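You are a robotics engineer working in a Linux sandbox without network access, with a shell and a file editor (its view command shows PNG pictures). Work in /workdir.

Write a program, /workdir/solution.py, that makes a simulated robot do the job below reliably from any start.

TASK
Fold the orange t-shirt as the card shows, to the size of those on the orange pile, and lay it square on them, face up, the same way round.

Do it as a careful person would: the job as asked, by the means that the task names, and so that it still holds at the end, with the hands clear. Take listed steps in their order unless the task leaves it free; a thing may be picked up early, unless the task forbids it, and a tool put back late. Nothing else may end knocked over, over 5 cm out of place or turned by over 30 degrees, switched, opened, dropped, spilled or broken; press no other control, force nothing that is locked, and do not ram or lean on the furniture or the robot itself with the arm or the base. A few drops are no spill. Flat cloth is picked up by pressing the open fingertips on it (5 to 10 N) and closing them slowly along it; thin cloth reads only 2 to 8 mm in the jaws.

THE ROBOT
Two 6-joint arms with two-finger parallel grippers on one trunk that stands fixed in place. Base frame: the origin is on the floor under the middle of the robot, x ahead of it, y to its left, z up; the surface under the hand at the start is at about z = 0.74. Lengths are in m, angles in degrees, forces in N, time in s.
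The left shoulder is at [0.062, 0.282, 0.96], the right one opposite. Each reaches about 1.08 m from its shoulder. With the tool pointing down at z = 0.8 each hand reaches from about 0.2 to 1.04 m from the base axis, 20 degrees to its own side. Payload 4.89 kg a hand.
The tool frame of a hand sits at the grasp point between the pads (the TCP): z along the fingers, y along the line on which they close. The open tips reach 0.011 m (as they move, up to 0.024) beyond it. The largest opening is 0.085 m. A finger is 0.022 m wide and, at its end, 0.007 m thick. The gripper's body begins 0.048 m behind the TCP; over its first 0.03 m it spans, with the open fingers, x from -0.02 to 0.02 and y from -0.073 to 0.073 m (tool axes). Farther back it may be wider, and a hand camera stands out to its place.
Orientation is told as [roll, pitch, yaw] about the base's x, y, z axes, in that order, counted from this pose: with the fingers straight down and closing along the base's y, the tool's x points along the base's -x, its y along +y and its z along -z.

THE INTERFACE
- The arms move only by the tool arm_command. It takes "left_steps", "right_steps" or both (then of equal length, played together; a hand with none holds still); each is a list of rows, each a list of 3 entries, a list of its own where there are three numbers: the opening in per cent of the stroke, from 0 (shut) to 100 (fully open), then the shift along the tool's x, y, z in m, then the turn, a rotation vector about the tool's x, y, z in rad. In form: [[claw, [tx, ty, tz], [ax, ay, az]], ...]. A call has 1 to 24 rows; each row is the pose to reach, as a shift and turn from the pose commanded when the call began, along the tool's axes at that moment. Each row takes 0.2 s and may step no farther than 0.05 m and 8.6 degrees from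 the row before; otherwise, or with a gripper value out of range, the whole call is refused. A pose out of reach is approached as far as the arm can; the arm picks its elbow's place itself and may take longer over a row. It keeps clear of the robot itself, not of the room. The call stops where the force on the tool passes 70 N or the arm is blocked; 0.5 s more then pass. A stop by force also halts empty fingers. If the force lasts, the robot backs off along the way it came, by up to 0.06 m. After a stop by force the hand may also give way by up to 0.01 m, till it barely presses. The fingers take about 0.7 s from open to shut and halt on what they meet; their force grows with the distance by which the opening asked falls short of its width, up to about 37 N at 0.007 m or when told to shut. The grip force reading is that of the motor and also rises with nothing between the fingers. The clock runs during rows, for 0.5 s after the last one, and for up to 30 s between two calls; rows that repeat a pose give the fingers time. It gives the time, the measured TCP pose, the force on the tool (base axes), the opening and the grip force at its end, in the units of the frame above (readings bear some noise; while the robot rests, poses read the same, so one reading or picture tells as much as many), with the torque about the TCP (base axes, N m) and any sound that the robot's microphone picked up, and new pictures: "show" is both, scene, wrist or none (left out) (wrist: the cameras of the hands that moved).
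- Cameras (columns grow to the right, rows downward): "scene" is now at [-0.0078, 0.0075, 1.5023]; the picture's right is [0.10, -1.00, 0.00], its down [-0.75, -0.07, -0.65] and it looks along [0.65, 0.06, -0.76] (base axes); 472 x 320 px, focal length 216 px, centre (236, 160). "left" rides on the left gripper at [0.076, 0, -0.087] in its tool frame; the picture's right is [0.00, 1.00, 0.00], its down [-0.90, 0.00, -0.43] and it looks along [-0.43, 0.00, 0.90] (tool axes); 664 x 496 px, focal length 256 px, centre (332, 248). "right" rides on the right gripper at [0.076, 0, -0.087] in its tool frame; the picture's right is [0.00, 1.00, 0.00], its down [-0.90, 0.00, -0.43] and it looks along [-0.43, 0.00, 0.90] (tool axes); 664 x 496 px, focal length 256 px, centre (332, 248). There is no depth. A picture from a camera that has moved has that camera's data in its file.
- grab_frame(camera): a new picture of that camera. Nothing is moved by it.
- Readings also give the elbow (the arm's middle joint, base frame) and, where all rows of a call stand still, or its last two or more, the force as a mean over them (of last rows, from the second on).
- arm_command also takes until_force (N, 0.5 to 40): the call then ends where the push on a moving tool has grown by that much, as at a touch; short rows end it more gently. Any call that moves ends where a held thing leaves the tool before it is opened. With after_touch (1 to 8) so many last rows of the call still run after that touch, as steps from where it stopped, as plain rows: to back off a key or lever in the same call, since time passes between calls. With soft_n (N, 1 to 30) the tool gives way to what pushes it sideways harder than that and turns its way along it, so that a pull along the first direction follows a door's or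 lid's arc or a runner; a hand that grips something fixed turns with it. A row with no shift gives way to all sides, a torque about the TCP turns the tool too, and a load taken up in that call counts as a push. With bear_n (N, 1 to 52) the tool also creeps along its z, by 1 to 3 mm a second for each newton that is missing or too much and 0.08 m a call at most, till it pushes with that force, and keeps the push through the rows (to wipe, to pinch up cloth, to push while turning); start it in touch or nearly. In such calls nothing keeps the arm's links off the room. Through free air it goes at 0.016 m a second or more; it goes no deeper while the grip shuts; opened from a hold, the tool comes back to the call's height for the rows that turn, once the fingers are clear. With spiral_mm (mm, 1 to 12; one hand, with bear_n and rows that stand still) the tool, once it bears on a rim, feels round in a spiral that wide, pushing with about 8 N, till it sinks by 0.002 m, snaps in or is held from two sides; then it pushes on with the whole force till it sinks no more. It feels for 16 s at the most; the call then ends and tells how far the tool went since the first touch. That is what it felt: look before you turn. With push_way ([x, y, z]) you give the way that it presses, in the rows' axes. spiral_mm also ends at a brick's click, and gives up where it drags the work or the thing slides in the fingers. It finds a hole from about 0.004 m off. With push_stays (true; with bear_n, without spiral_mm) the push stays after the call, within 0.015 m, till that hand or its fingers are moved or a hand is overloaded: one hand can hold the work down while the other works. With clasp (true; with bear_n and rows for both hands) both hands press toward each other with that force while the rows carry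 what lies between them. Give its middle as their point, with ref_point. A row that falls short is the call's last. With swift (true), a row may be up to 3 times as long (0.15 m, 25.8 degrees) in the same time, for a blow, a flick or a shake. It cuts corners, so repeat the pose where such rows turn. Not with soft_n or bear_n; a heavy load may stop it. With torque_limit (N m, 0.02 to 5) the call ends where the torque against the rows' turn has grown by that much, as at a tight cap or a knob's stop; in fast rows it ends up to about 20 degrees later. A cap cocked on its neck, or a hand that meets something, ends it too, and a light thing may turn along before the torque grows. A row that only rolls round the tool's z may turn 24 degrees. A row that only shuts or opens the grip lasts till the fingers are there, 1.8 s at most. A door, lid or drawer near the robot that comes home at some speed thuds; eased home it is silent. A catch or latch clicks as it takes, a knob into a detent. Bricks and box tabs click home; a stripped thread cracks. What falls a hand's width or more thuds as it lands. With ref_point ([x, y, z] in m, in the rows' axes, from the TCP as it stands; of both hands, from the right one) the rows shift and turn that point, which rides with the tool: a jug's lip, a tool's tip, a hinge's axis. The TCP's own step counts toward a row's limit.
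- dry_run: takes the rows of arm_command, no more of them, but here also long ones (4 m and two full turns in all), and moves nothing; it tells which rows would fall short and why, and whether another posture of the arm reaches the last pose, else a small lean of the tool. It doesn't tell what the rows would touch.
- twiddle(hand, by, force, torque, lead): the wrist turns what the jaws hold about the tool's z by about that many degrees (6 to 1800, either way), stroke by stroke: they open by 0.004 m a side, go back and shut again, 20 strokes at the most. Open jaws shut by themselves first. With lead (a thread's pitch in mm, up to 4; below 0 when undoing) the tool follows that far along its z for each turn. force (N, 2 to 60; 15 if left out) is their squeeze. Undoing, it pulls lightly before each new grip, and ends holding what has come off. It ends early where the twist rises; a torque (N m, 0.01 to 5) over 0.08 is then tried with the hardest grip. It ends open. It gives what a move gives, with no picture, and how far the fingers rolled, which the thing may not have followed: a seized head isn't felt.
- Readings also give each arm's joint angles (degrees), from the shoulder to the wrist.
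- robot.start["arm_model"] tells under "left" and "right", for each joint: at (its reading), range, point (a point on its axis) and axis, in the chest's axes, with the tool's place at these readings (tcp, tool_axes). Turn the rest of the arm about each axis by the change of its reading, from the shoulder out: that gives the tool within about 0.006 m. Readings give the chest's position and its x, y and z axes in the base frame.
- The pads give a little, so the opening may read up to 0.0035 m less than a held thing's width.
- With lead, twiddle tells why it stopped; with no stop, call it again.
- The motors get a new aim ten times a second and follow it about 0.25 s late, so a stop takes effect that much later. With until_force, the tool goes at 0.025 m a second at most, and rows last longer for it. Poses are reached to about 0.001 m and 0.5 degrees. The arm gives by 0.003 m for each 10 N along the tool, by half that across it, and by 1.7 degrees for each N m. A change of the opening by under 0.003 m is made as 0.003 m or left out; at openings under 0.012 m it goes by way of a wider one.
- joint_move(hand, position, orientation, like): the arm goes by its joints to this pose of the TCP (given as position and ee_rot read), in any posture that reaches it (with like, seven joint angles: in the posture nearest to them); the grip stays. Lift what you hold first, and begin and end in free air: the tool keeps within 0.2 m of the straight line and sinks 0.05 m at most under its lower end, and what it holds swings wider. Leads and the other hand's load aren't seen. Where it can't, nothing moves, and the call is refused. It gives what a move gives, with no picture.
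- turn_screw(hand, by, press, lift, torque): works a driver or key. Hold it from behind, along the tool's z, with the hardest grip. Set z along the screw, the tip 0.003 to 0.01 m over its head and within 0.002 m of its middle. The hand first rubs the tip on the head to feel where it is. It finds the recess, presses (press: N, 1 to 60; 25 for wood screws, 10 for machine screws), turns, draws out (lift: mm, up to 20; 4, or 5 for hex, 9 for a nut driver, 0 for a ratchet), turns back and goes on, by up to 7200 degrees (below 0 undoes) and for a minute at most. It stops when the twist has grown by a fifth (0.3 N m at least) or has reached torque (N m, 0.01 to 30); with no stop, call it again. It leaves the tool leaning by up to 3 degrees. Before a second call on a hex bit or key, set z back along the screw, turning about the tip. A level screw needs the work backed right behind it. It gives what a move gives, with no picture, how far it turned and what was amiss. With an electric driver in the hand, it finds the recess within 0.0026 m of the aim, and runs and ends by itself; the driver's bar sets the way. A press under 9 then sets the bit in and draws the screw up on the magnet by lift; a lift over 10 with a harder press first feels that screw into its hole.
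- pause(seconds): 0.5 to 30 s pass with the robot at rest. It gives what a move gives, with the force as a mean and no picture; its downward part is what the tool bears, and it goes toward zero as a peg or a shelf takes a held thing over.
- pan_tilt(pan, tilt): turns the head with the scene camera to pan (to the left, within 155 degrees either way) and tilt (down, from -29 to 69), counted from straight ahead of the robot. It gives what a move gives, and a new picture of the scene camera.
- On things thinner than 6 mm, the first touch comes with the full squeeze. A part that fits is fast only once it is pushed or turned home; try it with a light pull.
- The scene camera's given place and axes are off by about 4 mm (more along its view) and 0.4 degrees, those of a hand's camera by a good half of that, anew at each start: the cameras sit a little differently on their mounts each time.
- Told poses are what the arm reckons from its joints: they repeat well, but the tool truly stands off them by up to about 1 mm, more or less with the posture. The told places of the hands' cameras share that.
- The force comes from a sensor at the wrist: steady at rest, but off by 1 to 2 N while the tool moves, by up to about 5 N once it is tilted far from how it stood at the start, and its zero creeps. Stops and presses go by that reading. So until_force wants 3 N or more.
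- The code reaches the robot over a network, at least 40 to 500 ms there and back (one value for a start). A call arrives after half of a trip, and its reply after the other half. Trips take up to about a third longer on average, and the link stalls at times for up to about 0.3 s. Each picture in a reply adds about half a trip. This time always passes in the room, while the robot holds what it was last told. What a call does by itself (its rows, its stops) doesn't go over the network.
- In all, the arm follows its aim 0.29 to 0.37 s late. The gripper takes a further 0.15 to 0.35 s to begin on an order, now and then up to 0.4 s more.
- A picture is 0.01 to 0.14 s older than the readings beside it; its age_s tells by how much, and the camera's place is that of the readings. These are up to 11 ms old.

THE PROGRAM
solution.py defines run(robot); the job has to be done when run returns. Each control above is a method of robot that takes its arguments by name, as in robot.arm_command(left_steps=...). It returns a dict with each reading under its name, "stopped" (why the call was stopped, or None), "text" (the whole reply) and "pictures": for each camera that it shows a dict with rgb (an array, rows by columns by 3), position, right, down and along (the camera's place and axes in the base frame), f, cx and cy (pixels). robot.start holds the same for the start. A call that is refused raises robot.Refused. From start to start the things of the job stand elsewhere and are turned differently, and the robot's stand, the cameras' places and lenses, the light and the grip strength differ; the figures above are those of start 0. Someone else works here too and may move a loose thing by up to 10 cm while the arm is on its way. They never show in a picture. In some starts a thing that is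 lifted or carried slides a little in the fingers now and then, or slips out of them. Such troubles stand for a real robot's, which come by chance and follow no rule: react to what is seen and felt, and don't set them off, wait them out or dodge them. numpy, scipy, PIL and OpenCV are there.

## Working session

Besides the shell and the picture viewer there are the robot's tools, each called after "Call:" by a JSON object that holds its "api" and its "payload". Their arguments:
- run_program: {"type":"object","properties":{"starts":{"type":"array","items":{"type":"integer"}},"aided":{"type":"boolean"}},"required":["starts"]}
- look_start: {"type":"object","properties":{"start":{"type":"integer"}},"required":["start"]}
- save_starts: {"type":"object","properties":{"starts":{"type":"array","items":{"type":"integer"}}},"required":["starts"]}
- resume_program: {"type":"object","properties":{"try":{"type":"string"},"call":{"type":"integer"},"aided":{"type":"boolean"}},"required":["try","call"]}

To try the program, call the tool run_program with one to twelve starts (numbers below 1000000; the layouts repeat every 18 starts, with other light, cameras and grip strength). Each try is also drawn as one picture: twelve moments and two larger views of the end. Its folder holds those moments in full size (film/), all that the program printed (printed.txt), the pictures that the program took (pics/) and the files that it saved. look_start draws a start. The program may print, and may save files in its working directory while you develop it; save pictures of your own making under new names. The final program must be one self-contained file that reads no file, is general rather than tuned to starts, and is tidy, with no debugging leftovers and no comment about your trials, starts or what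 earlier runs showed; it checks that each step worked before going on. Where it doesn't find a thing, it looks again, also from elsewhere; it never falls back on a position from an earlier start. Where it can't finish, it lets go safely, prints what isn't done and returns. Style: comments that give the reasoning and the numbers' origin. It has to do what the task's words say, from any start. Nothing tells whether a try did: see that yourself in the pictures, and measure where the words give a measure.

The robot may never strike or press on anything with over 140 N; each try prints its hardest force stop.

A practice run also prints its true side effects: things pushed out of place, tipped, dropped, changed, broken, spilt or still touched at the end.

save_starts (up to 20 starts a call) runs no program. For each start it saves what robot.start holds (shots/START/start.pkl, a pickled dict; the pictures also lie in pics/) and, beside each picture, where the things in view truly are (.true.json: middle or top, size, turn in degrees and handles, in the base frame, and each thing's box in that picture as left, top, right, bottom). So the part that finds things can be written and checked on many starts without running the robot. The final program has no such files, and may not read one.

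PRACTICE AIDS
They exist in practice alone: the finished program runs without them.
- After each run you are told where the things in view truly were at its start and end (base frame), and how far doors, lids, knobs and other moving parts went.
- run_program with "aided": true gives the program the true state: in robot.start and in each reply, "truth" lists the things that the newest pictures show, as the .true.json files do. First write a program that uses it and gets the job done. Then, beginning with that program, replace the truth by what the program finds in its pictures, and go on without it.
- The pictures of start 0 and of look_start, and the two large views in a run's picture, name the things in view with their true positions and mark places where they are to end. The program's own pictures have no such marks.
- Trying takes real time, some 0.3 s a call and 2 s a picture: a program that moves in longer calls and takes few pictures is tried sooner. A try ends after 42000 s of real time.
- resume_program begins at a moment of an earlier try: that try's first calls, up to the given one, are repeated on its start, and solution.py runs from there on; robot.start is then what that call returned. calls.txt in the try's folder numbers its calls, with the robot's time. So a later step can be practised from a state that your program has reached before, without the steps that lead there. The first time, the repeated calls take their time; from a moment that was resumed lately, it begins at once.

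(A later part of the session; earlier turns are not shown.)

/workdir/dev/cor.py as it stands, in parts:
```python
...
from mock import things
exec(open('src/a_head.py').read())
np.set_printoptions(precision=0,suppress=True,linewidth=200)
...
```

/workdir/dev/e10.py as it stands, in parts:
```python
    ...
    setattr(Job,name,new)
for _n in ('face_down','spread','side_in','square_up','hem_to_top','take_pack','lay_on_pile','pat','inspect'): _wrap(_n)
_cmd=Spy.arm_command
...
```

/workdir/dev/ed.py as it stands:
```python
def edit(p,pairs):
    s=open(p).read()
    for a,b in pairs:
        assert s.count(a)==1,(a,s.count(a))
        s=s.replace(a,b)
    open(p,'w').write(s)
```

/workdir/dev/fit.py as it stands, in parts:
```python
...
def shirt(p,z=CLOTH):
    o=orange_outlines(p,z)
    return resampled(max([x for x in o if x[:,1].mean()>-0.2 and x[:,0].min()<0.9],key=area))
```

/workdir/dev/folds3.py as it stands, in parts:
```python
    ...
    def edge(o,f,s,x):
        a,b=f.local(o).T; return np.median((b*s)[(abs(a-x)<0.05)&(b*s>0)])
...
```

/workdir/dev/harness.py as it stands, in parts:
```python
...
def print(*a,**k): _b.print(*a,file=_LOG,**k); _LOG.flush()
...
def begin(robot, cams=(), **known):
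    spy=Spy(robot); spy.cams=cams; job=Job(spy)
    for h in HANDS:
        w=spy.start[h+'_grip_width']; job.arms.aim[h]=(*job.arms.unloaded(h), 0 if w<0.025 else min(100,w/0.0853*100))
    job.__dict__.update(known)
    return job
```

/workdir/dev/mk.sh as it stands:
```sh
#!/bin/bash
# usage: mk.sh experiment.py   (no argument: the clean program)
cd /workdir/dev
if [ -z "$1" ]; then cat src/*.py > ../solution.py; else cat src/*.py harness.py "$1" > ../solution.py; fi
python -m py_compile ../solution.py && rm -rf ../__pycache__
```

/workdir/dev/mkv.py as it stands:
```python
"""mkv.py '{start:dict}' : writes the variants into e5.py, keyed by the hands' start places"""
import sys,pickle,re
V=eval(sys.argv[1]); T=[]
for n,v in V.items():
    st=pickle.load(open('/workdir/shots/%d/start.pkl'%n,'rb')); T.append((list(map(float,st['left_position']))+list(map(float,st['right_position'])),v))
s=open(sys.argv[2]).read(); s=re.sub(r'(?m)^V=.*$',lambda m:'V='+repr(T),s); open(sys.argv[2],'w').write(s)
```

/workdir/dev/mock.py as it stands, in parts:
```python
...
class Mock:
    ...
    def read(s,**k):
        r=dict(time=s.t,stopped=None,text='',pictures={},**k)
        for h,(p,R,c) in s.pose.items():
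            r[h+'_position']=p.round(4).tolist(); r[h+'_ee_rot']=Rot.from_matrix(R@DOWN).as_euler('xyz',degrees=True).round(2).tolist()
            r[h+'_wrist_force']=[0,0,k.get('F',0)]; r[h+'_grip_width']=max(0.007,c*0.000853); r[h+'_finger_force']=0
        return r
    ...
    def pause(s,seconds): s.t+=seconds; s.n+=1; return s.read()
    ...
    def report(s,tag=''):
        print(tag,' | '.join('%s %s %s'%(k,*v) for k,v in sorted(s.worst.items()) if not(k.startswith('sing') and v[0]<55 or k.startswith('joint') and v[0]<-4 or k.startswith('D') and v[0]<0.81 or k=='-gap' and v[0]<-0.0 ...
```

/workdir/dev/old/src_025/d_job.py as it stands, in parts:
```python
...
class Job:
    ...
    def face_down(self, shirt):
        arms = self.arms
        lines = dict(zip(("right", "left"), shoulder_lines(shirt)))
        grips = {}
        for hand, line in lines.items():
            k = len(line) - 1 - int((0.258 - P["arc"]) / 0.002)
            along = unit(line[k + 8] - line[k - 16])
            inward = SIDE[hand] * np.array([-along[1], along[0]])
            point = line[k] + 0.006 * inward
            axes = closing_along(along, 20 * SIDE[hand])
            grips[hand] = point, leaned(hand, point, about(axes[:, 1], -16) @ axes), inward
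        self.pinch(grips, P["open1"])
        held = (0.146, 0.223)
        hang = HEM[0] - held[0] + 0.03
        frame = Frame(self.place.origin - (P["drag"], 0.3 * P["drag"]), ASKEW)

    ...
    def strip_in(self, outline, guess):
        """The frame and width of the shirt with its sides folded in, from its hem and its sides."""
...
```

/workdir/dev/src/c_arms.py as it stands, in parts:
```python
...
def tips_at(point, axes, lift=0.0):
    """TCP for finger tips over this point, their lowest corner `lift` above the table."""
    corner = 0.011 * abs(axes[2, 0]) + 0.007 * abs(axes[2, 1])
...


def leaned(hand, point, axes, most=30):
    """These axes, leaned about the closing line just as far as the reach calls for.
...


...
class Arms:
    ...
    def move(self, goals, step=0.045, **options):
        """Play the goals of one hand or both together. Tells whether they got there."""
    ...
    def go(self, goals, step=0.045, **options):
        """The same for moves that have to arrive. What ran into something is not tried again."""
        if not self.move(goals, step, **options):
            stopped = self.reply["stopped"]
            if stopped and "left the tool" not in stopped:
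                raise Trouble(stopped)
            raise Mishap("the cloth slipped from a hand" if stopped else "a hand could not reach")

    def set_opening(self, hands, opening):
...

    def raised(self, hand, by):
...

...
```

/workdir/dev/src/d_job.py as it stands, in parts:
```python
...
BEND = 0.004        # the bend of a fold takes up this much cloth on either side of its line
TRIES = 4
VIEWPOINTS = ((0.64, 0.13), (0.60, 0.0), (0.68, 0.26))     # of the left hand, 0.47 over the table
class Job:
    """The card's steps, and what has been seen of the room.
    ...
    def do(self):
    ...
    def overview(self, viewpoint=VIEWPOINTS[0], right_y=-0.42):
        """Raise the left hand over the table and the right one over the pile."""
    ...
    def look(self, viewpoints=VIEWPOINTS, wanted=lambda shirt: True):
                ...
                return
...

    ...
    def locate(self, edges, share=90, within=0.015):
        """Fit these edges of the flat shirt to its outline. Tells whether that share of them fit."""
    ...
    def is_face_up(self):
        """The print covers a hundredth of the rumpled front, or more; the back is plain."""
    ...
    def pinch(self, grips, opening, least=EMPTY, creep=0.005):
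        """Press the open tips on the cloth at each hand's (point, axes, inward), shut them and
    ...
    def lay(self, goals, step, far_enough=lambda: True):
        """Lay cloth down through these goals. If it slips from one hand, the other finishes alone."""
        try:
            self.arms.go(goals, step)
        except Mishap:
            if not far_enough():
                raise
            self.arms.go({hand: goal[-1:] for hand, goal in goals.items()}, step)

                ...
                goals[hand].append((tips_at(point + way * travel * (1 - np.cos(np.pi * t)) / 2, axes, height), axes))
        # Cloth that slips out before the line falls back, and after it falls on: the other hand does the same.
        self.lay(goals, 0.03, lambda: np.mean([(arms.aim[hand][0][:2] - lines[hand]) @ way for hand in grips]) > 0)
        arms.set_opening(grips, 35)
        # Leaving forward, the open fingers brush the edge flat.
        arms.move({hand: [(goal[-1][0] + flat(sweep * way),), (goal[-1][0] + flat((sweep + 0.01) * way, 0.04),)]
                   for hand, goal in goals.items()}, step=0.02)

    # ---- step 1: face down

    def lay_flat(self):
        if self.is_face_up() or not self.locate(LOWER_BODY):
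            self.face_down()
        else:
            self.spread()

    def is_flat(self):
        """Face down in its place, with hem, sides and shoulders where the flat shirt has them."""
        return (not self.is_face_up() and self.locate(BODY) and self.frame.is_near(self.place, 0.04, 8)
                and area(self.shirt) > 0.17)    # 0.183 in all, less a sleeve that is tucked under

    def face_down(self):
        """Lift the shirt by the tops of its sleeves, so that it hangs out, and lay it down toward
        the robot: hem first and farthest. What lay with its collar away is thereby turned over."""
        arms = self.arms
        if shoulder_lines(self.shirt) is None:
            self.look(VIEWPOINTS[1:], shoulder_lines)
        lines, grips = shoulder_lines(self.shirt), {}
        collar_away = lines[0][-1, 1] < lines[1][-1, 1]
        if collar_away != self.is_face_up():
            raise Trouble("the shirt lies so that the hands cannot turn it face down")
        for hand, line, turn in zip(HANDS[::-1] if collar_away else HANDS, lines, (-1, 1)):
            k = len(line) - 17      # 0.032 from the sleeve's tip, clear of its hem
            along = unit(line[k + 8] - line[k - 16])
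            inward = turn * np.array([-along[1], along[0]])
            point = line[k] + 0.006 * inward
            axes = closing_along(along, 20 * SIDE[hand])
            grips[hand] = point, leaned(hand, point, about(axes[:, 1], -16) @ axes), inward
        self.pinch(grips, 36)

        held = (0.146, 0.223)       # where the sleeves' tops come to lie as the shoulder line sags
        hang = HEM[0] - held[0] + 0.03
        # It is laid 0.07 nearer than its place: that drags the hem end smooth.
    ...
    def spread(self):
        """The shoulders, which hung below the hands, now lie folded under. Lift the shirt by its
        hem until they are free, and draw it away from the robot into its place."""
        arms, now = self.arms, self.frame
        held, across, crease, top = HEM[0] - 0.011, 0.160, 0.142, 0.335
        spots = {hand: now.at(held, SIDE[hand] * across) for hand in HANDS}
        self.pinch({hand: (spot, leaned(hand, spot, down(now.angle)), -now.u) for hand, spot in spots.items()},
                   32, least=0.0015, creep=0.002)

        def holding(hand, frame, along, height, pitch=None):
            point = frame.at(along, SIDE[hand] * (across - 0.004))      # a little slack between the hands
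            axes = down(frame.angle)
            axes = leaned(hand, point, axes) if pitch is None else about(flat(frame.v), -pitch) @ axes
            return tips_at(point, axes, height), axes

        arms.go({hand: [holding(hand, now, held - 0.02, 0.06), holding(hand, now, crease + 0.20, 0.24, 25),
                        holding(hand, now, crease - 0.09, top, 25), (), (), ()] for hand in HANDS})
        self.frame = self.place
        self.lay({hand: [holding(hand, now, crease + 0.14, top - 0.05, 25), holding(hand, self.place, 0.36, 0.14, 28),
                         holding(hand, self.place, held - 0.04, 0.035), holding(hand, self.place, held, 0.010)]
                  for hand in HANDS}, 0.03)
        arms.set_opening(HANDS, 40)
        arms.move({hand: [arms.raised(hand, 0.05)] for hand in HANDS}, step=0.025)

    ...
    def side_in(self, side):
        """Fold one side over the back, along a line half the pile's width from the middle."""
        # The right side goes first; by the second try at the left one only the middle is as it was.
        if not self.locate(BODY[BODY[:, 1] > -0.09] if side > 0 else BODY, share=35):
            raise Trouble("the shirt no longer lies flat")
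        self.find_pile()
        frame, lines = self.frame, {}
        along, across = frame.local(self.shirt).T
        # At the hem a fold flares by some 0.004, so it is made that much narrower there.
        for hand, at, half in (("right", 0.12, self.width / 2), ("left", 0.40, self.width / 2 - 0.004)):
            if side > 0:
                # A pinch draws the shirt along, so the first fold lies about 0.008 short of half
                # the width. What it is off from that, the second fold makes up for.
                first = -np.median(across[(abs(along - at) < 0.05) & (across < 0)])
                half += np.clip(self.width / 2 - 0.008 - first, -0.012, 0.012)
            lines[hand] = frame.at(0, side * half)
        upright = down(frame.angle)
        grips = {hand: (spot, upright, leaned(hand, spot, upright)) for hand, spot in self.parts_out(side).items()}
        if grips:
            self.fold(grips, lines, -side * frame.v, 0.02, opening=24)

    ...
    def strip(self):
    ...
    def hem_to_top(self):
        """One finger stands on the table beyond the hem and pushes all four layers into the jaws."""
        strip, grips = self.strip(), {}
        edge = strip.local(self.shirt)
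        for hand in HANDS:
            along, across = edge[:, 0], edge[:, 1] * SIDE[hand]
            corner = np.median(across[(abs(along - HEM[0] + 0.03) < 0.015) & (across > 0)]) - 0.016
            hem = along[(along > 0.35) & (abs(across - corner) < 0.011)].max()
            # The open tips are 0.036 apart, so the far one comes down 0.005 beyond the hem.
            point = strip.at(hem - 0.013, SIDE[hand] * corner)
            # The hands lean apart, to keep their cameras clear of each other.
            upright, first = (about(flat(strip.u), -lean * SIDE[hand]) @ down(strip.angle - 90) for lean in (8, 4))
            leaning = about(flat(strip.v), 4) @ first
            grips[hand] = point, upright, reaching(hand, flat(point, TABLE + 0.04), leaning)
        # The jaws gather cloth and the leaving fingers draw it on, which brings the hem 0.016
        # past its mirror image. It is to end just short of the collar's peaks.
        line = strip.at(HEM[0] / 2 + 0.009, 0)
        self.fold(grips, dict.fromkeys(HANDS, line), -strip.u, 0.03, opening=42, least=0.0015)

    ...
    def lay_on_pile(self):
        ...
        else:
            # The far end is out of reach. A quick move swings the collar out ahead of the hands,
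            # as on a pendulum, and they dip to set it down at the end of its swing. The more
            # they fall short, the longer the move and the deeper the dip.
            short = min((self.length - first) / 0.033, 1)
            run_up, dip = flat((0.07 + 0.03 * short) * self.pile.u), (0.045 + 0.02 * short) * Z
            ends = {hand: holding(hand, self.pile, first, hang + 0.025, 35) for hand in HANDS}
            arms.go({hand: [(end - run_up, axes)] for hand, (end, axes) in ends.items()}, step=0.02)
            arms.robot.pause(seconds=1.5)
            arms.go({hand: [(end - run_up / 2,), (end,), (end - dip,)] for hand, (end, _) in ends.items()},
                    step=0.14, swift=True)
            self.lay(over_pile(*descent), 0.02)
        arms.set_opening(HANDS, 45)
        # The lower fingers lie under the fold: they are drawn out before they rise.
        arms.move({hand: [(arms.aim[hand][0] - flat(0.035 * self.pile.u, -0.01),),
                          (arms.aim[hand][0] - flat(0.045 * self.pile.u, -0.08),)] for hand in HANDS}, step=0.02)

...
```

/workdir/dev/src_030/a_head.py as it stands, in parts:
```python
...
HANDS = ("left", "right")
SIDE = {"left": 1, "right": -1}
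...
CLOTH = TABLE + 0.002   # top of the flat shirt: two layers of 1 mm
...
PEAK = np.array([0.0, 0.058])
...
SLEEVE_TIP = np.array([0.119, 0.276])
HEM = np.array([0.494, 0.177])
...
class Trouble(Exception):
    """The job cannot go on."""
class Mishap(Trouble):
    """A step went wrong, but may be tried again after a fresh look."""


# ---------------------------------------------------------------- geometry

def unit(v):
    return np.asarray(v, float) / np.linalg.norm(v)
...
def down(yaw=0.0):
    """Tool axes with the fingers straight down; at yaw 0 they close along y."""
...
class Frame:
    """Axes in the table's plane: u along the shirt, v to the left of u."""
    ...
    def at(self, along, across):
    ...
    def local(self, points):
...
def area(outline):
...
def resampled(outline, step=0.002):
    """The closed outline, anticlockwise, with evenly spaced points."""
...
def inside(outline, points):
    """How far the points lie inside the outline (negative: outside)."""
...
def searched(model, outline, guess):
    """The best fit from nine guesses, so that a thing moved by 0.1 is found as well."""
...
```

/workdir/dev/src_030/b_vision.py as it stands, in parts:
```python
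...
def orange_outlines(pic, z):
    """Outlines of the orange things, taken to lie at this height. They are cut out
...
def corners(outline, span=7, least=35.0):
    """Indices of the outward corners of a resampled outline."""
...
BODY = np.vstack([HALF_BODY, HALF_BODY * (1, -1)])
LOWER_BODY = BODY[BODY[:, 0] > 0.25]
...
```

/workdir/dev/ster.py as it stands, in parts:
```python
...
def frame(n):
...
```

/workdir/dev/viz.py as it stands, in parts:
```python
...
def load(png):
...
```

View /workdir/dev/out/a.png

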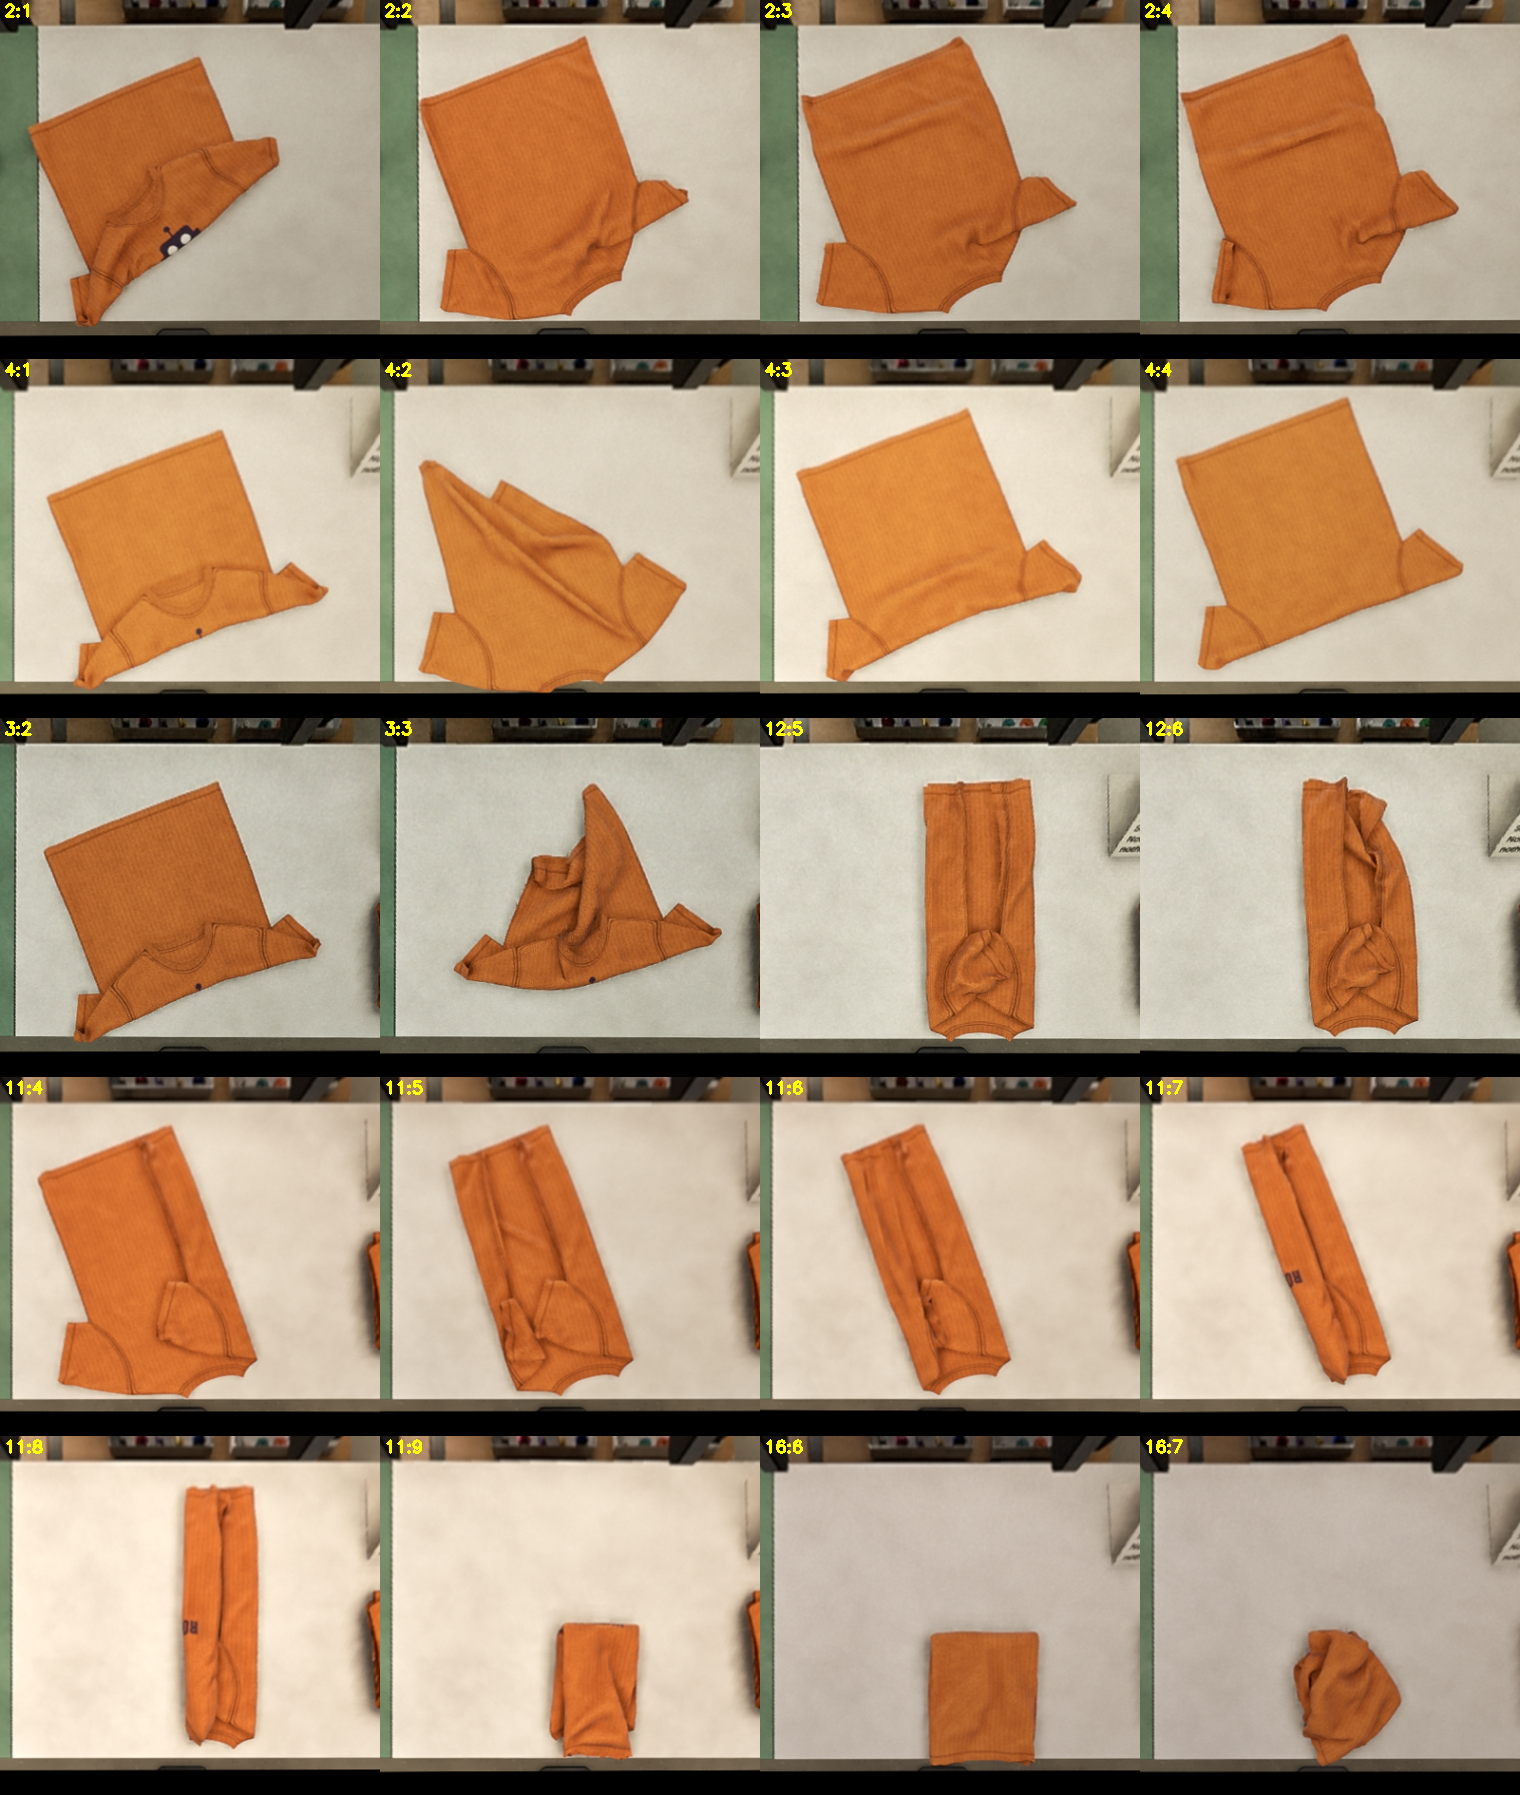

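```bash
cd /workdir/dev; cat > t10.py <<'EOF'
import glob,numpy as np
from viz import load
exec(''.join(open(f).read() for f in sorted(glob.glob('src/*.py'))))
np.set_printoptions(precision=3,suppress=True,linewidth=200)
def outl(R,k):
    L=[x for x in sorted(glob.glob(R+'/pics/*left.png')) if '/000_' not in x and load(x)['position'][2]>1.25]
    return resampled(max([o for o in orange_outlines(load(L[k]),CLOTH) if area(o)>0.035 and abs(o[:,1].mean()-0.05)<0.2 and o[:,0].mean()<0.9],key=area))
def show(R,k,guess):
    o=outl(R,k); f,m=searched(BODY,o,guess)
    keys=[HEM,HEM*(1,-1),SLEEVE_TIP,SLEEVE_TIP*(1,-1),PEAK,PEAK*(1,-1)]
    marks=o[corners(o)]
    print(R.split('/')[-1],k,f.origin,'%.1f'%f.angle,'share %.2f'%np.mean(m<0.008),'inside',inside(o,[f.at(*c) for c in keys]),'near',[tuple(f.local(marks[np.argmin(np.linalg.norm(marks-f.at(*c),axis=1))]).round(2).tolist()) for c in keys[:4]])
    return f
G=Frame((0.446,0.0),21); G1=Frame((0.376,-0.01),21)
for n,k,g in ((2,1,G1),(2,2,G),(4,2,G),(3,3,G1),(4,3,G1)): show('/workdir/runs/031_start%d'%n,k,g)
for R in sorted(glob.glob('/workdir/runs/030_*'))[:6]: show(R,1,G1); show(R,2,G)
print('strict fit after the first fold')
for R in sorted(glob.glob('/workdir/runs/030_*')+glob.glob('/workdir/runs/029_*')):
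    f,m=searched(BODY[BODY[:,1]>-0.09],outl(R,3),G); g,n=searched(BODY[BODY[:,1]>-0.09],outl(R,4),G); print('%.3f/%.3f'%(np.percentile(m,90),np.percentile(n,90)),end=' ')
R='/workdir/runs/031_start11'; f,m=searched(BODY[BODY[:,1]>-0.09],outl(R,4),G); g,n=searched(BODY[BODY[:,1]>-0.09],outl(R,5),f); e=f.local(outl(R,5)); print('\n11:',np.percentile(n,90),f.local(g.origin),e[np.argmax(e[:,1])])
EOF
python t10.py; grep -v truth ../runs/031_start12/log.txt | grep -B8 -A1 '^#78' | cut -c1-250
```

```text
031_start2 1 [0.413 0.013] 23.1 share 0.74 inside [-0.002 -0.004 -0.037 -0.131 -0.155 -0.184] near [(0.49, 0.18), (0.49, -0.18), (0.11, 0.24), (0.25, -0.24)]
031_start2 2 [0.446 0.018] 20.8 share 0.81 inside [-0.013 -0.003 -0.012 -0.035 -0.019 -0.041] near [(0.49, 0.16), (0.5, -0.17), (0.11, 0.27), (0.13, -0.24)]
031_start4 2 [0.417 0.047] 16.2 share 0.47 inside [-0.01  -0.2    0.002 -0.025 -0.007 -0.004] near [(0.49, 0.17), (0.42, 0.03), (0.12, 0.28), (0.13, -0.25)]
031_start3 3 [ 0.403 -0.233] 49.1 share 0.23 inside [ 0.     0.007 -0.257 -0.109 -0.235 -0.177] near [(0.5, 0.21), (0.53, -0.2), (0.5, 0.21), (0.16, -0.17)]
031_start4 3 [0.425 0.012] 20.9 share 0.79 inside [-0.003 -0.006 -0.018 -0.015 -0.119 -0.123] near [(0.5, 0.17), (0.49, -0.17), (0.11, 0.26), (0.12, -0.26)]
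030_start216 1 [0.38  0.011] 19.9 share 0.79 inside [-0.003 -0.004 -0.028 -0.031 -0.133 -0.139] near [(0.49, 0.18), (0.49, -0.18), (0.13, 0.25), (0.14, -0.25)]
030_start216 2 [0.445 0.027] 20.8 share 0.99 inside [-0.008 -0.008 -0.005 -0.004  0.    -0.003] near [(0.49, 0.17), (0.49, -0.17), (0.12, 0.27), (0.12, -0.27)]
030_start217 1 [ 0.384 -0.011] 20.6 share 0.78 inside [-0.009 -0.005 -0.027 -0.039 -0.136 -0.14 ] near [(0.49, 0.17), (0.49, -0.17), (0.14, 0.25), (0.14, -0.24)]
030_start217 2 [0.446 0.005] 21.8 share 0.83 inside [-0.014 -0.007 -0.053 -0.009 -0.004 -0.009] near [(0.5, 0.16), (0.49, -0.17), (0.09, 0.23), (0.12, -0.27)]
030_start220 1 [ 0.382 -0.007] 20.3 share 0.79 inside [-0.003 -0.002 -0.021 -0.026 -0.136 -0.139] near [(0.49, 0.18), (0.49, -0.18), (0.14, 0.26), (0.15, -0.26)]
030_start220 2 [0.448 0.011] 21.1 share 0.99 inside [-0.008 -0.003 -0.005 -0.005  0.001 -0.001] near [(0.49, 0.17), (0.49, -0.17), (0.11, 0.27), (0.12, -0.27)]
030_start223 1 [ 0.394 -0.057] 20.0 share 0.79 inside [-0.003 -0.002 -0.019 -0.02  -0.133 -0.137] near [(0.49, 0.18), (0.49, -0.18), (0.13, 0.26), (0.14, -0.26)]
030_start223 2 [ 0.454 -0.04 ] 20.6 share 0.99 inside [-0.008 -0.001 -0.006 -0.004 -0.001 -0.001] near [(0.49, 0.17), (0.5, -0.17), (0.11, 0.27), (0.12, -0.27)]
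030_start225 1 [0.383 0.04 ] 18.9 share 0.79 inside [-0.008 -0.004 -0.023 -0.033 -0.136 -0.139] near [(0.49, 0.17), (0.49, -0.17), (0.13, 0.26), (0.14, -0.25)]
030_start225 2 [0.45  0.061] 22.0 share 0.88 inside [-0.01  -0.011 -0.006 -0.006 -0.005 -0.004] near [(0.5, 0.16), (0.5, -0.16), (0.11, 0.27), (0.12, -0.27)]
030_start226 1 [0.401 0.004] 20.3 share 0.79 inside [-0.003 -0.003 -0.022 -0.026 -0.13  -0.134] near [(0.49, 0.18), (0.49, -0.18), (0.13, 0.25), (0.13, -0.25)]
030_start226 2 [0.45  0.008] 21.1 share 0.99 inside [-0.005 -0.01  -0.004 -0.003  0.003 -0.001] near [(0.49, 0.17), (0.49, -0.17), (0.11, 0.27), (0.12, -0.27)]
strict fit after the first fold
0.007/0.038 0.005/0.039 0.005/0.033 0.006/0.031 0.009/0.039 0.004/0.039 0.007/0.048 0.008/0.036 0.007/0.043 0.004/0.038 0.005/0.036 0.007/0.050 0.006/0.035 0.008/0.058 0.005/0.037 0.003/0.039 0.007/0.049 0.003/0.049 0.005/0.049 0.008/0.034 0.006/0.042 0.003/0.038 0.004/0.041 0.006/0.043 
11: 0.026232165364771156 [-0.003 -0.025] [0.073 0.144]
note step hem_to_top 2
#71 t162.3 real 3707 n17 {'show': 'wrist'} | l [0.9129, 0.1037, 0.8057] [-2.4, -5.0, -82.4] F[0.1, -0.1, -0.1] w0.0358 g0 | r [0.8933, -0.0053, 0.8062] [3.4, 7.2, -82.9] F[-0.9, -0.2, -0.1] w0.0358 g0
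#72 t163.3 real 3720 n1  | l [0.9136, 0.1039, 0.7711] [-2.4, -5.1, -82.5] F[0.5, 0.4, 0.3] w0.0358 g0 | r [0.893, -0.0053, 0.7714] [3.4, 7.2, -82.9] F[-0.2, 0.6, 1.0] w0.0358 g0
#73 t164.7 real 3760 n3 {'bear_n': 7} | l [0.9131, 0.1033, 0.7658] [-2.4, -5.1, -82.5] F[1.0, 0.8, 5.9] w0.0365 g0 | r [0.8938, -0.0048, 0.767] [3.4, 7.2, -82.9] F[-0.4, -0.4, 5.0] w0.0365 g1
#74 t166.6 real 3838 n1 {'bear_n': 7} | l [0.913, 0.1031, 0.7675] [-2.4, -5.3, -82.5] F[-0.4, 0.2, 6.8] w0.0032 g28 | r [0.8942, -0.0045, 0.7666] [3.5, 7.2, -82.9] F[-1.9, -0.5, 7.5] w0.0019 g28
#75 t167.8 real 3881 n2  | l [0.9133, 0.1033, 0.7772] [-2.5, -5.1, -82.5] F[0.3, -0.2, -0.2] w0.0029 g28 | r [0.8937, -0.0045, 0.7763] [3.4, 7.2, -82.9] F[-0.2, -0.8, -0.1] w0.0019 g28
#76 t173.3 real 4039 n24  | l [0.454, 0.0452, 0.863] [26.3, -7.3, -82.7] F[35.5, 0.9, 9.1] w0.0029 g28 | r [0.4723, -0.0607, 0.8446] [34.7, 4.4, -73.9] F[-35.9, -0.3, -4.8] w0.0019 g28
#77 t174.7 real 4081 n3  | l [0.4408, 0.0416, 0.8046] [30.6, -8.9, -83.3] F[45.9, 4.3, 14.5] w0.0029 g28 | r [0.4493, -0.066, 0.7819] [32.8, 4.4, -75.6] F[-46.9, -3.8, -9.2] w0.0019 g28
#78 t176.1 real 4127 n1  | l [0.4458, 0.0374, 0.8085] [36.0, -9.0, -85.4] F[1.1, -2.1, 4.4] w0.0029 g28 | r [0.4469, -0.07, 0.7773] [33.3, 4.9, -76.7] F[-1.8, 1.8, 0.2] w0.0019 g27
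      >> stopped in row 1 (right hand): the arm was blocked (hand on the other arm); the commanded pose is now the measured one ['stopped in row 1 (right hand): the arm was blocked (hand on the other arm); the commanded pose is now the measured one']
```

```bash
cd /workdir/dev; mkdir -p src_031 && cp src/*.py src_031/; python - <<'EOF'
from ed import edit
edit('src/a_head.py',[('''    """A step went wrong, but may be tried again after a fresh look."""
''','''    """A step went wrong, but may be tried again after a fresh look."""


class Slip(Mishap):
    """The cloth has left a hand."""
''')])
edit('src/c_arms.py',[('''        if not self.move(goals, step, **options):
            stopped = self.reply["stopped"]
            if stopped and "left the tool" not in stopped:
                raise Trouble(stopped)
            raise Mishap("the cloth slipped from a hand" if stopped else "a hand could not reach")
''','''        if self.move(goals, step, **options):
            return
        stopped = self.reply["stopped"]
        if not stopped:
            raise Mishap("a hand could not reach")
        raise Slip("the cloth slipped from a hand") if "left the tool" in stopped else Trouble(stopped)
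''')])
edit('src/d_job.py',[
('TRIES = 4','TRIES = 5           # for each step; laying the shirt flat takes two of them at best'),
('''        except Mishap:
            if not far_enough():''','''        except Slip:
            if not far_enough():'''),
('''    # ---- step 1: face down

    def lay_flat(self):
        if self.is_face_up() or not self.locate(LOWER_BODY):
            self.face_down()
        else:
            self.spread()
''','''    def tug(self, hand, place):
        """Draw a corner that has fallen short, the nearest one of the outline, out to this place."""
        arms, marks = self.arms, self.shirt[corners(self.shirt)]
        corner = marks[np.argmin(np.linalg.norm(marks - place, axis=1))]
        inward = unit(self.shirt[np.linalg.norm(self.shirt - corner, axis=1) < 0.04].mean(0) - corner)
        # The jaws gather some 0.006 of the cloth, so they go that much farther.
        spot, goal = corner + 0.018 * inward, place + 0.012 * unit(corner - place)
        axes = leaned(hand, goal, down(self.frame.angle))
        self.pinch({hand: (spot, axes, inward)}, 30)
        arms.go({hand: [(tips_at(spot, axes, 0.03),), (tips_at(goal, axes, 0.012),)]}, step=0.02)
        arms.set_opening([hand], 40)
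        arms.move({hand: [arms.raised(hand, 0.05)]}, step=0.025)

    # ---- step 1: face down

    def lay_flat(self):
        if self.is_face_up():
            self.face_down()
        elif stray := self.stray_corner():
            self.tug(*stray)
        elif self.locate(LOWER_BODY):
            self.spread()
        else:
            raise Trouble("the shirt lies in a heap")

    def stray_corner(self):
        """The hand and the place for a corner of the hem, or a peak of the collar, that is missing
        from an otherwise flat shirt. Peaks that are over 0.08 off are left to `spread`."""
        if self.locate(BODY, share=40, within=0.008):
            for (along, across), most in ((HEM, np.inf), (PEAK, 0.08)):
                for hand in HANDS:
                    place = self.frame.at(along, SIDE[hand] * across)
                    if 0.025 < -inside(self.shirt, place)[0] < most:
                        return hand, place
        return None
'''),
('''        collar_away = lines[0][-1, 1] < lines[1][-1, 1]
        if collar_away != self.is_face_up():
            raise Trouble("the shirt lies so that the hands cannot turn it face down")
        for hand, line, turn in zip(HANDS[::-1] if collar_away else HANDS, lines, (-1, 1)):
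''','''        if lines[0][-1, 1] > lines[1][-1, 1]:
            raise Trouble("the shirt's collar points to the robot, so the hands cannot turn it face down")
        for hand, line in zip(("right", "left"), lines):
'''),
('inward = turn * np.array([-along[1], along[0]])','inward = SIDE[hand] * np.array([-along[1], along[0]])'),
('''"""The shoulders, which hung below the hands, now lie folded under. Lift the shirt by its
        hem until they are free, and draw it away from the robot into its place."""''',
'''"""The shoulders, which sagged between the hands, now lie folded over on the back. Lift the
        shirt by its hem until they fall open, and draw it away from the robot into its place."""'''),
('''        # The right side goes first; by the second try at the left one only the middle is as it was.
        if not self.locate(BODY[BODY[:, 1] > -0.09] if side > 0 else BODY, share=35):
            raise Trouble("the shirt no longer lies flat")
''','''        # The right side goes first. Where a side is half folded already, nothing fits and the frame stays.
        self.locate(BODY[BODY[:, 1] > -0.09] if side > 0 else BODY)
'''),
('''        edge = strip.local(self.shirt)
        for hand in HANDS:
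            along, across = edge[:, 0], edge[:, 1] * SIDE[hand]
            corner = np.median(across[(abs(along - HEM[0] + 0.03) < 0.015) & (across > 0)]) - 0.016
            hem = along[(along > 0.35) & (abs(across - corner) < 0.011)].max()
            # The open tips are 0.036 apart, so the far one comes down 0.005 beyond the hem.
            point = strip.at(hem - 0.013, SIDE[hand] * corner)
''','''        along, across = strip.local(self.shirt).T
        sides = {hand: abs(np.median(across[(abs(along - HEM[0] + 0.03) < 0.015) & (across * SIDE[hand] > 0)]))
                 for hand in HANDS}
        if not sum(sides.values()) > 0.175:     # any narrower, and the hands would touch
            hand = min(sides, key=sides.get)
            self.tug(hand, strip.at(HEM[0], SIDE[hand] * self.width / 2))
            return
        for hand in HANDS:
            corner = SIDE[hand] * (sides[hand] - 0.016)
            hem = along[(along > 0.35) & (abs(across - corner) < 0.011)].max()
            # The open tips are 0.036 apart, so the far one comes down 0.005 beyond the hem.
            point = strip.at(hem - 0.013, corner)
'''),
])
EOF
cat > t11.py <<'EOF'
exec(open('t10.py').read().split('def show')[0])
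class J(Job):
    def __init__(s): pass
G=Frame((0.446,0.0),21); G1=Frame((0.376,-0.01),21)
def st(R,k,g):
    j=J(); j.shirt=outl(R,k); j.frame=g; return j
for n,k,g in ((2,1,G1),(2,2,G),(4,2,G),(3,3,G1)):
    j=st('/workdir/runs/031_start%d'%n,k,g); print(n,k,j.stray_corner())
for R in sorted(glob.glob('/workdir/runs/030_*')+glob.glob('/workdir/runs/029_*')):
    j=st(R,1,G1); s=j.stray_corner(); ok=j.locate(LOWER_BODY); j2=st(R,1,G1); j2.locate(LOWER_BODY)
    o=outl(R,5); f=strip_in(o,0); a,b=f.local(o).T
    print(R[-3:],s,ok,'%.4f'%np.linalg.norm(j.frame.at(.494,0)-j2.frame.at(.494,0)),'hem width %.3f'%sum(abs(np.median(b[(abs(a-.464)<.015)&(b*k>0)])) for k in (1,-1)))
o=outl('/workdir/runs/031_start12',6); f=strip_in(o,0); a,b=f.local(o).T; print(f.origin,f.angle,[np.median(b[(abs(a-.464)<.015)&(b*k>0)]) for k in (1,-1)], f.local(o[corners(o)]))
EOF
python t11.py
```

```text
2 1 None
2 2 ('right', array([ 0.467, -0.036]))
4 2 ('right', array([0.941, 0.014]))
3 3 None
101 None True 0.0001 hem width 0.203
109 None True 0.0000 hem width 0.205
115 None True 0.0002 hem width 0.213
133 None True 0.0000 hem width 0.212
151 None True 0.0000 hem width 0.201
t91 None True 0.0000 hem width 0.201
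t92 None True 0.0001 hem width 0.194
t93 None True 0.0000 hem width 0.209
t95 None True 0.0001 hem width 0.198
t96 None True 0.0001 hem width 0.205
t97 None True 0.0000 hem width 0.208
t98 None True 0.0000 hem width 0.191
216 None True 0.0000 hem width 0.204
217 None True 0.0000 hem width 0.184
220 None True 0.0000 hem width 0.206
223 None True 0.0001 hem width 0.203
225 None True 0.0000 hem width 0.188
226 None True 0.0000 hem width 0.193
228 None True 0.0000 hem width 0.190
229 None True 0.0001 hem width 0.208
230 None True 0.0001 hem width 0.201
231 None True 0.0000 hem width 0.203
232 None True 0.0000 hem width 0.202
233 None True 0.0001 hem width 0.197
[ 0.426 -0.024] 7.478127997823285 [np.float64(0.07764694330824813), np.float64(-0.055150298765029096)] [[ 0.011 -0.041]
 [ 0.032 -0.087]
 [ 0.447 -0.08 ]
 [ 0.504 -0.01 ]
 [ 0.507  0.067]
 [ 0.045  0.108]
 [ 0.021  0.074]]
```

```bash
cd /workdir/dev; sed -i 's/if not sum(sides.values()) > 0.175:     # any/if not sum(sides.values()) > 0.17:      # any/' src/d_job.py; cat > e11.py <<'EOF'
_po=Job.parts_out
_si=Job.side_in
def si(self,side):
    if side<0:
        for hand in HANDS:
            for c in (HEM,PEAK):
                self.tug(hand,self.frame.at(c[0],c[1]*SIDE[hand])); self.overview(); m.report('  %d tug %s %s'%(i,hand,c))
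    for only in HANDS:
        Job.parts_out=lambda s,sd: {h:v for h,v in _po(s,sd).items() if h==only}
        _si(self,side); self.overview(); m.report('  %d only %s %d'%(i,only,side))
    Job.parts_out=_po
Job.side_in=si
_ht=Job.hem_to_top
def ht(self):
    for hand in HANDS:
        self.tug(hand,self.strip().at(HEM[0],0.107*SIDE[hand])); self.overview(); m.report('  %d tug strip %s'%(i,hand))
    _ht(self)
Job.hem_to_top=ht
def run(robot):
    job=begin(robot)
    try:
        job.do()
    except Exception as e:
        import traceback; _b.print(traceback.format_exc())
EOF
python m2.py e11.py 0 7 9 2>&1 | tail -40
```

```text
  0 only right -1 -gap -0.05 fing-w3 call 78 row 9
  0 only right 1 -gap -0.046 fing-w3 call 100 row 8
  0 hem_to_top -gap -0.05 w3-cam call 135 row 1 | D left 0.81 call 131 row 17
  7 hem_to_top -gap -0.051 w3-cam call 135 row 0
  7 lay_on_pile D left 0.813 call 153 row 1
  9 face_down -card -0.015 right jaw call 7 row 0
  9 spread -card -0.001 right w1 call 22 row 0
  9 tug right [0.494 0.177] -card 0.004 right w1 call 49 row 2
  9 only right -1 -gap -0.034 fing-w3 call 78 row 8
  9 only right 1 -gap -0.037 fing-w3 call 100 row 9
```

```bash
cd /workdir/dev; python - <<'EOF'
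from ed import edit
edit('src/d_job.py',[
('''        """The hand and the place for a corner of the hem, or a peak of the collar, that is missing
        from an otherwise flat shirt. Peaks that are over 0.08 off are left to `spread`."""
        if self.locate(BODY, share=40, within=0.008):
            for (along, across), most in ((HEM, np.inf), (PEAK, 0.08)):
                for hand in HANDS:
                    place = self.frame.at(along, SIDE[hand] * across)
                    if 0.025 < -inside(self.shirt, place)[0] < most:
                        return hand, place
        return None
''','''        """The hand and the place for a corner of the hem, or a peak of the collar, that is missing
        from an otherwise flat shirt; or None. Peaks that are over 0.08 off are left to `spread`."""
        if self.locate(BODY, share=40, within=0.008):
            for hand, (along, across), most in (("left", HEM, np.inf), ("right", PEAK, 0.08)):
                for place in self.frame.at(along, (across, -across)):
                    if 0.025 < -inside(self.shirt, place)[0] < most:
                        return hand, place
        return None
'''),
('''            hand = min(sides, key=sides.get)
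            self.tug(hand, strip.at(HEM[0], SIDE[hand] * self.width / 2))
''','''            self.tug("left", strip.at(HEM[0], SIDE[min(sides, key=sides.get)] * self.width / 2))
'''),
('''            arms.robot.pause(seconds=1.5)
''','''            arms.robot.pause(seconds=1.5)       # two swings of the pack, for it to hang still
'''),
])
edit('e11.py',[("self.tug(hand,self.frame.at(c[0],c[1]*SIDE[hand]))","self.tug('left' if c is HEM else 'right',self.frame.at(c[0],c[1]*SIDE[hand]))"),("self.tug(hand,self.strip()","self.tug('left',self.strip()")])
edit('e10.py',[("'square_up',","'square_up','tug',")])
EOF
python m2.py e11.py 0 7 9 17 2>&1 | tail -40; python t11.py | head -4
```

```text
  0 only right -1 -gap -0.05 fing-w3 call 78 row 9
  0 only right 1 -gap -0.047 fing-w3 call 100 row 8
  0 hem_to_top -gap -0.05 w3-cam call 135 row 1 | D left 0.81 call 131 row 17
  7 tug right [0.494 0.177] D left 0.821 call 51 row 1
  7 hem_to_top -gap -0.051 w3-cam call 134 row 0
  7 lay_on_pile D left 0.813 call 153 row 1
  9 face_down -card -0.015 right jaw call 7 row 0
  9 spread -card -0.001 right w1 call 22 row 0
  9 only right -1 -gap -0.034 fing-w3 call 78 row 8
  9 only right 1 -gap -0.037 fing-w3 call 100 row 9
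  17 spread -card -0.006 right w1 call 21 row 21
  17 only right -1 -gap -0.047 fing-w3 call 78 row 9
  17 only right 1 -gap -0.043 fing-w3 call 100 row 8
  17 hem_to_top -gap -0.054 w3-cam call 134 row 0
2 1 None
2 2 ('right', array([ 0.467, -0.036]))
4 2 ('left', array([0.941, 0.014]))
3 3 None
```

Call:
{"api": "save_starts", "payload": {"starts": [41,42,57]}}

```text
shots/41: start.pkl, pics/000_scene.true.json, pics/000_right.true.json, pics/000_left.true.json
shots/42: start.pkl, pics/000_scene.true.json, pics/000_right.true.json, pics/000_left.true.json
shots/57: start.pkl, pics/000_scene.true.json, pics/000_right.true.json, pics/000_left.true.json
```

```bash
cd /workdir/dev; python mkv.py "{2:dict(slip=('face_down',2,0.6,['right'])), 4:dict(slip=('spread',2,0.5,['right'])), 11:dict(slip=('side_in1',1,0.62,['right'])), 12:dict(slip=('hem_to_top',1,0.3,['right'])), 3:dict(slip=('spread',1,0.25,['left'])), 10:dict(slip=('spread',2,0.7,['left'])), 14:dict(slip=('face_down',1,0.6,['right'])), 17:dict(slip=('lay_on_pile',4,0.6,['left']))}" e10.py; python m2.py e10.py 17 14 12 | tail; grep "fault" log.txt; ./mk.sh e10.py
```

```text
  17 spread -card -0.006 right w1 call 21 row 21
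  17 hem_to_top -gap -0.054 w3-cam call 58 row 0
  14 hem_to_top -gap -0.052 w3-cam call 73 row 1
  12 hem_to_top -gap -0.051 w3-cam call 66 row 1
note fault slip ('lay_on_pile', 4, 0.6, ['left']) 11 19
note fault slip ('face_down', 1, 0.6, ['right']) 11 19
note fault slip ('hem_to_top', 1, 0.3, ['right']) 6 23
```

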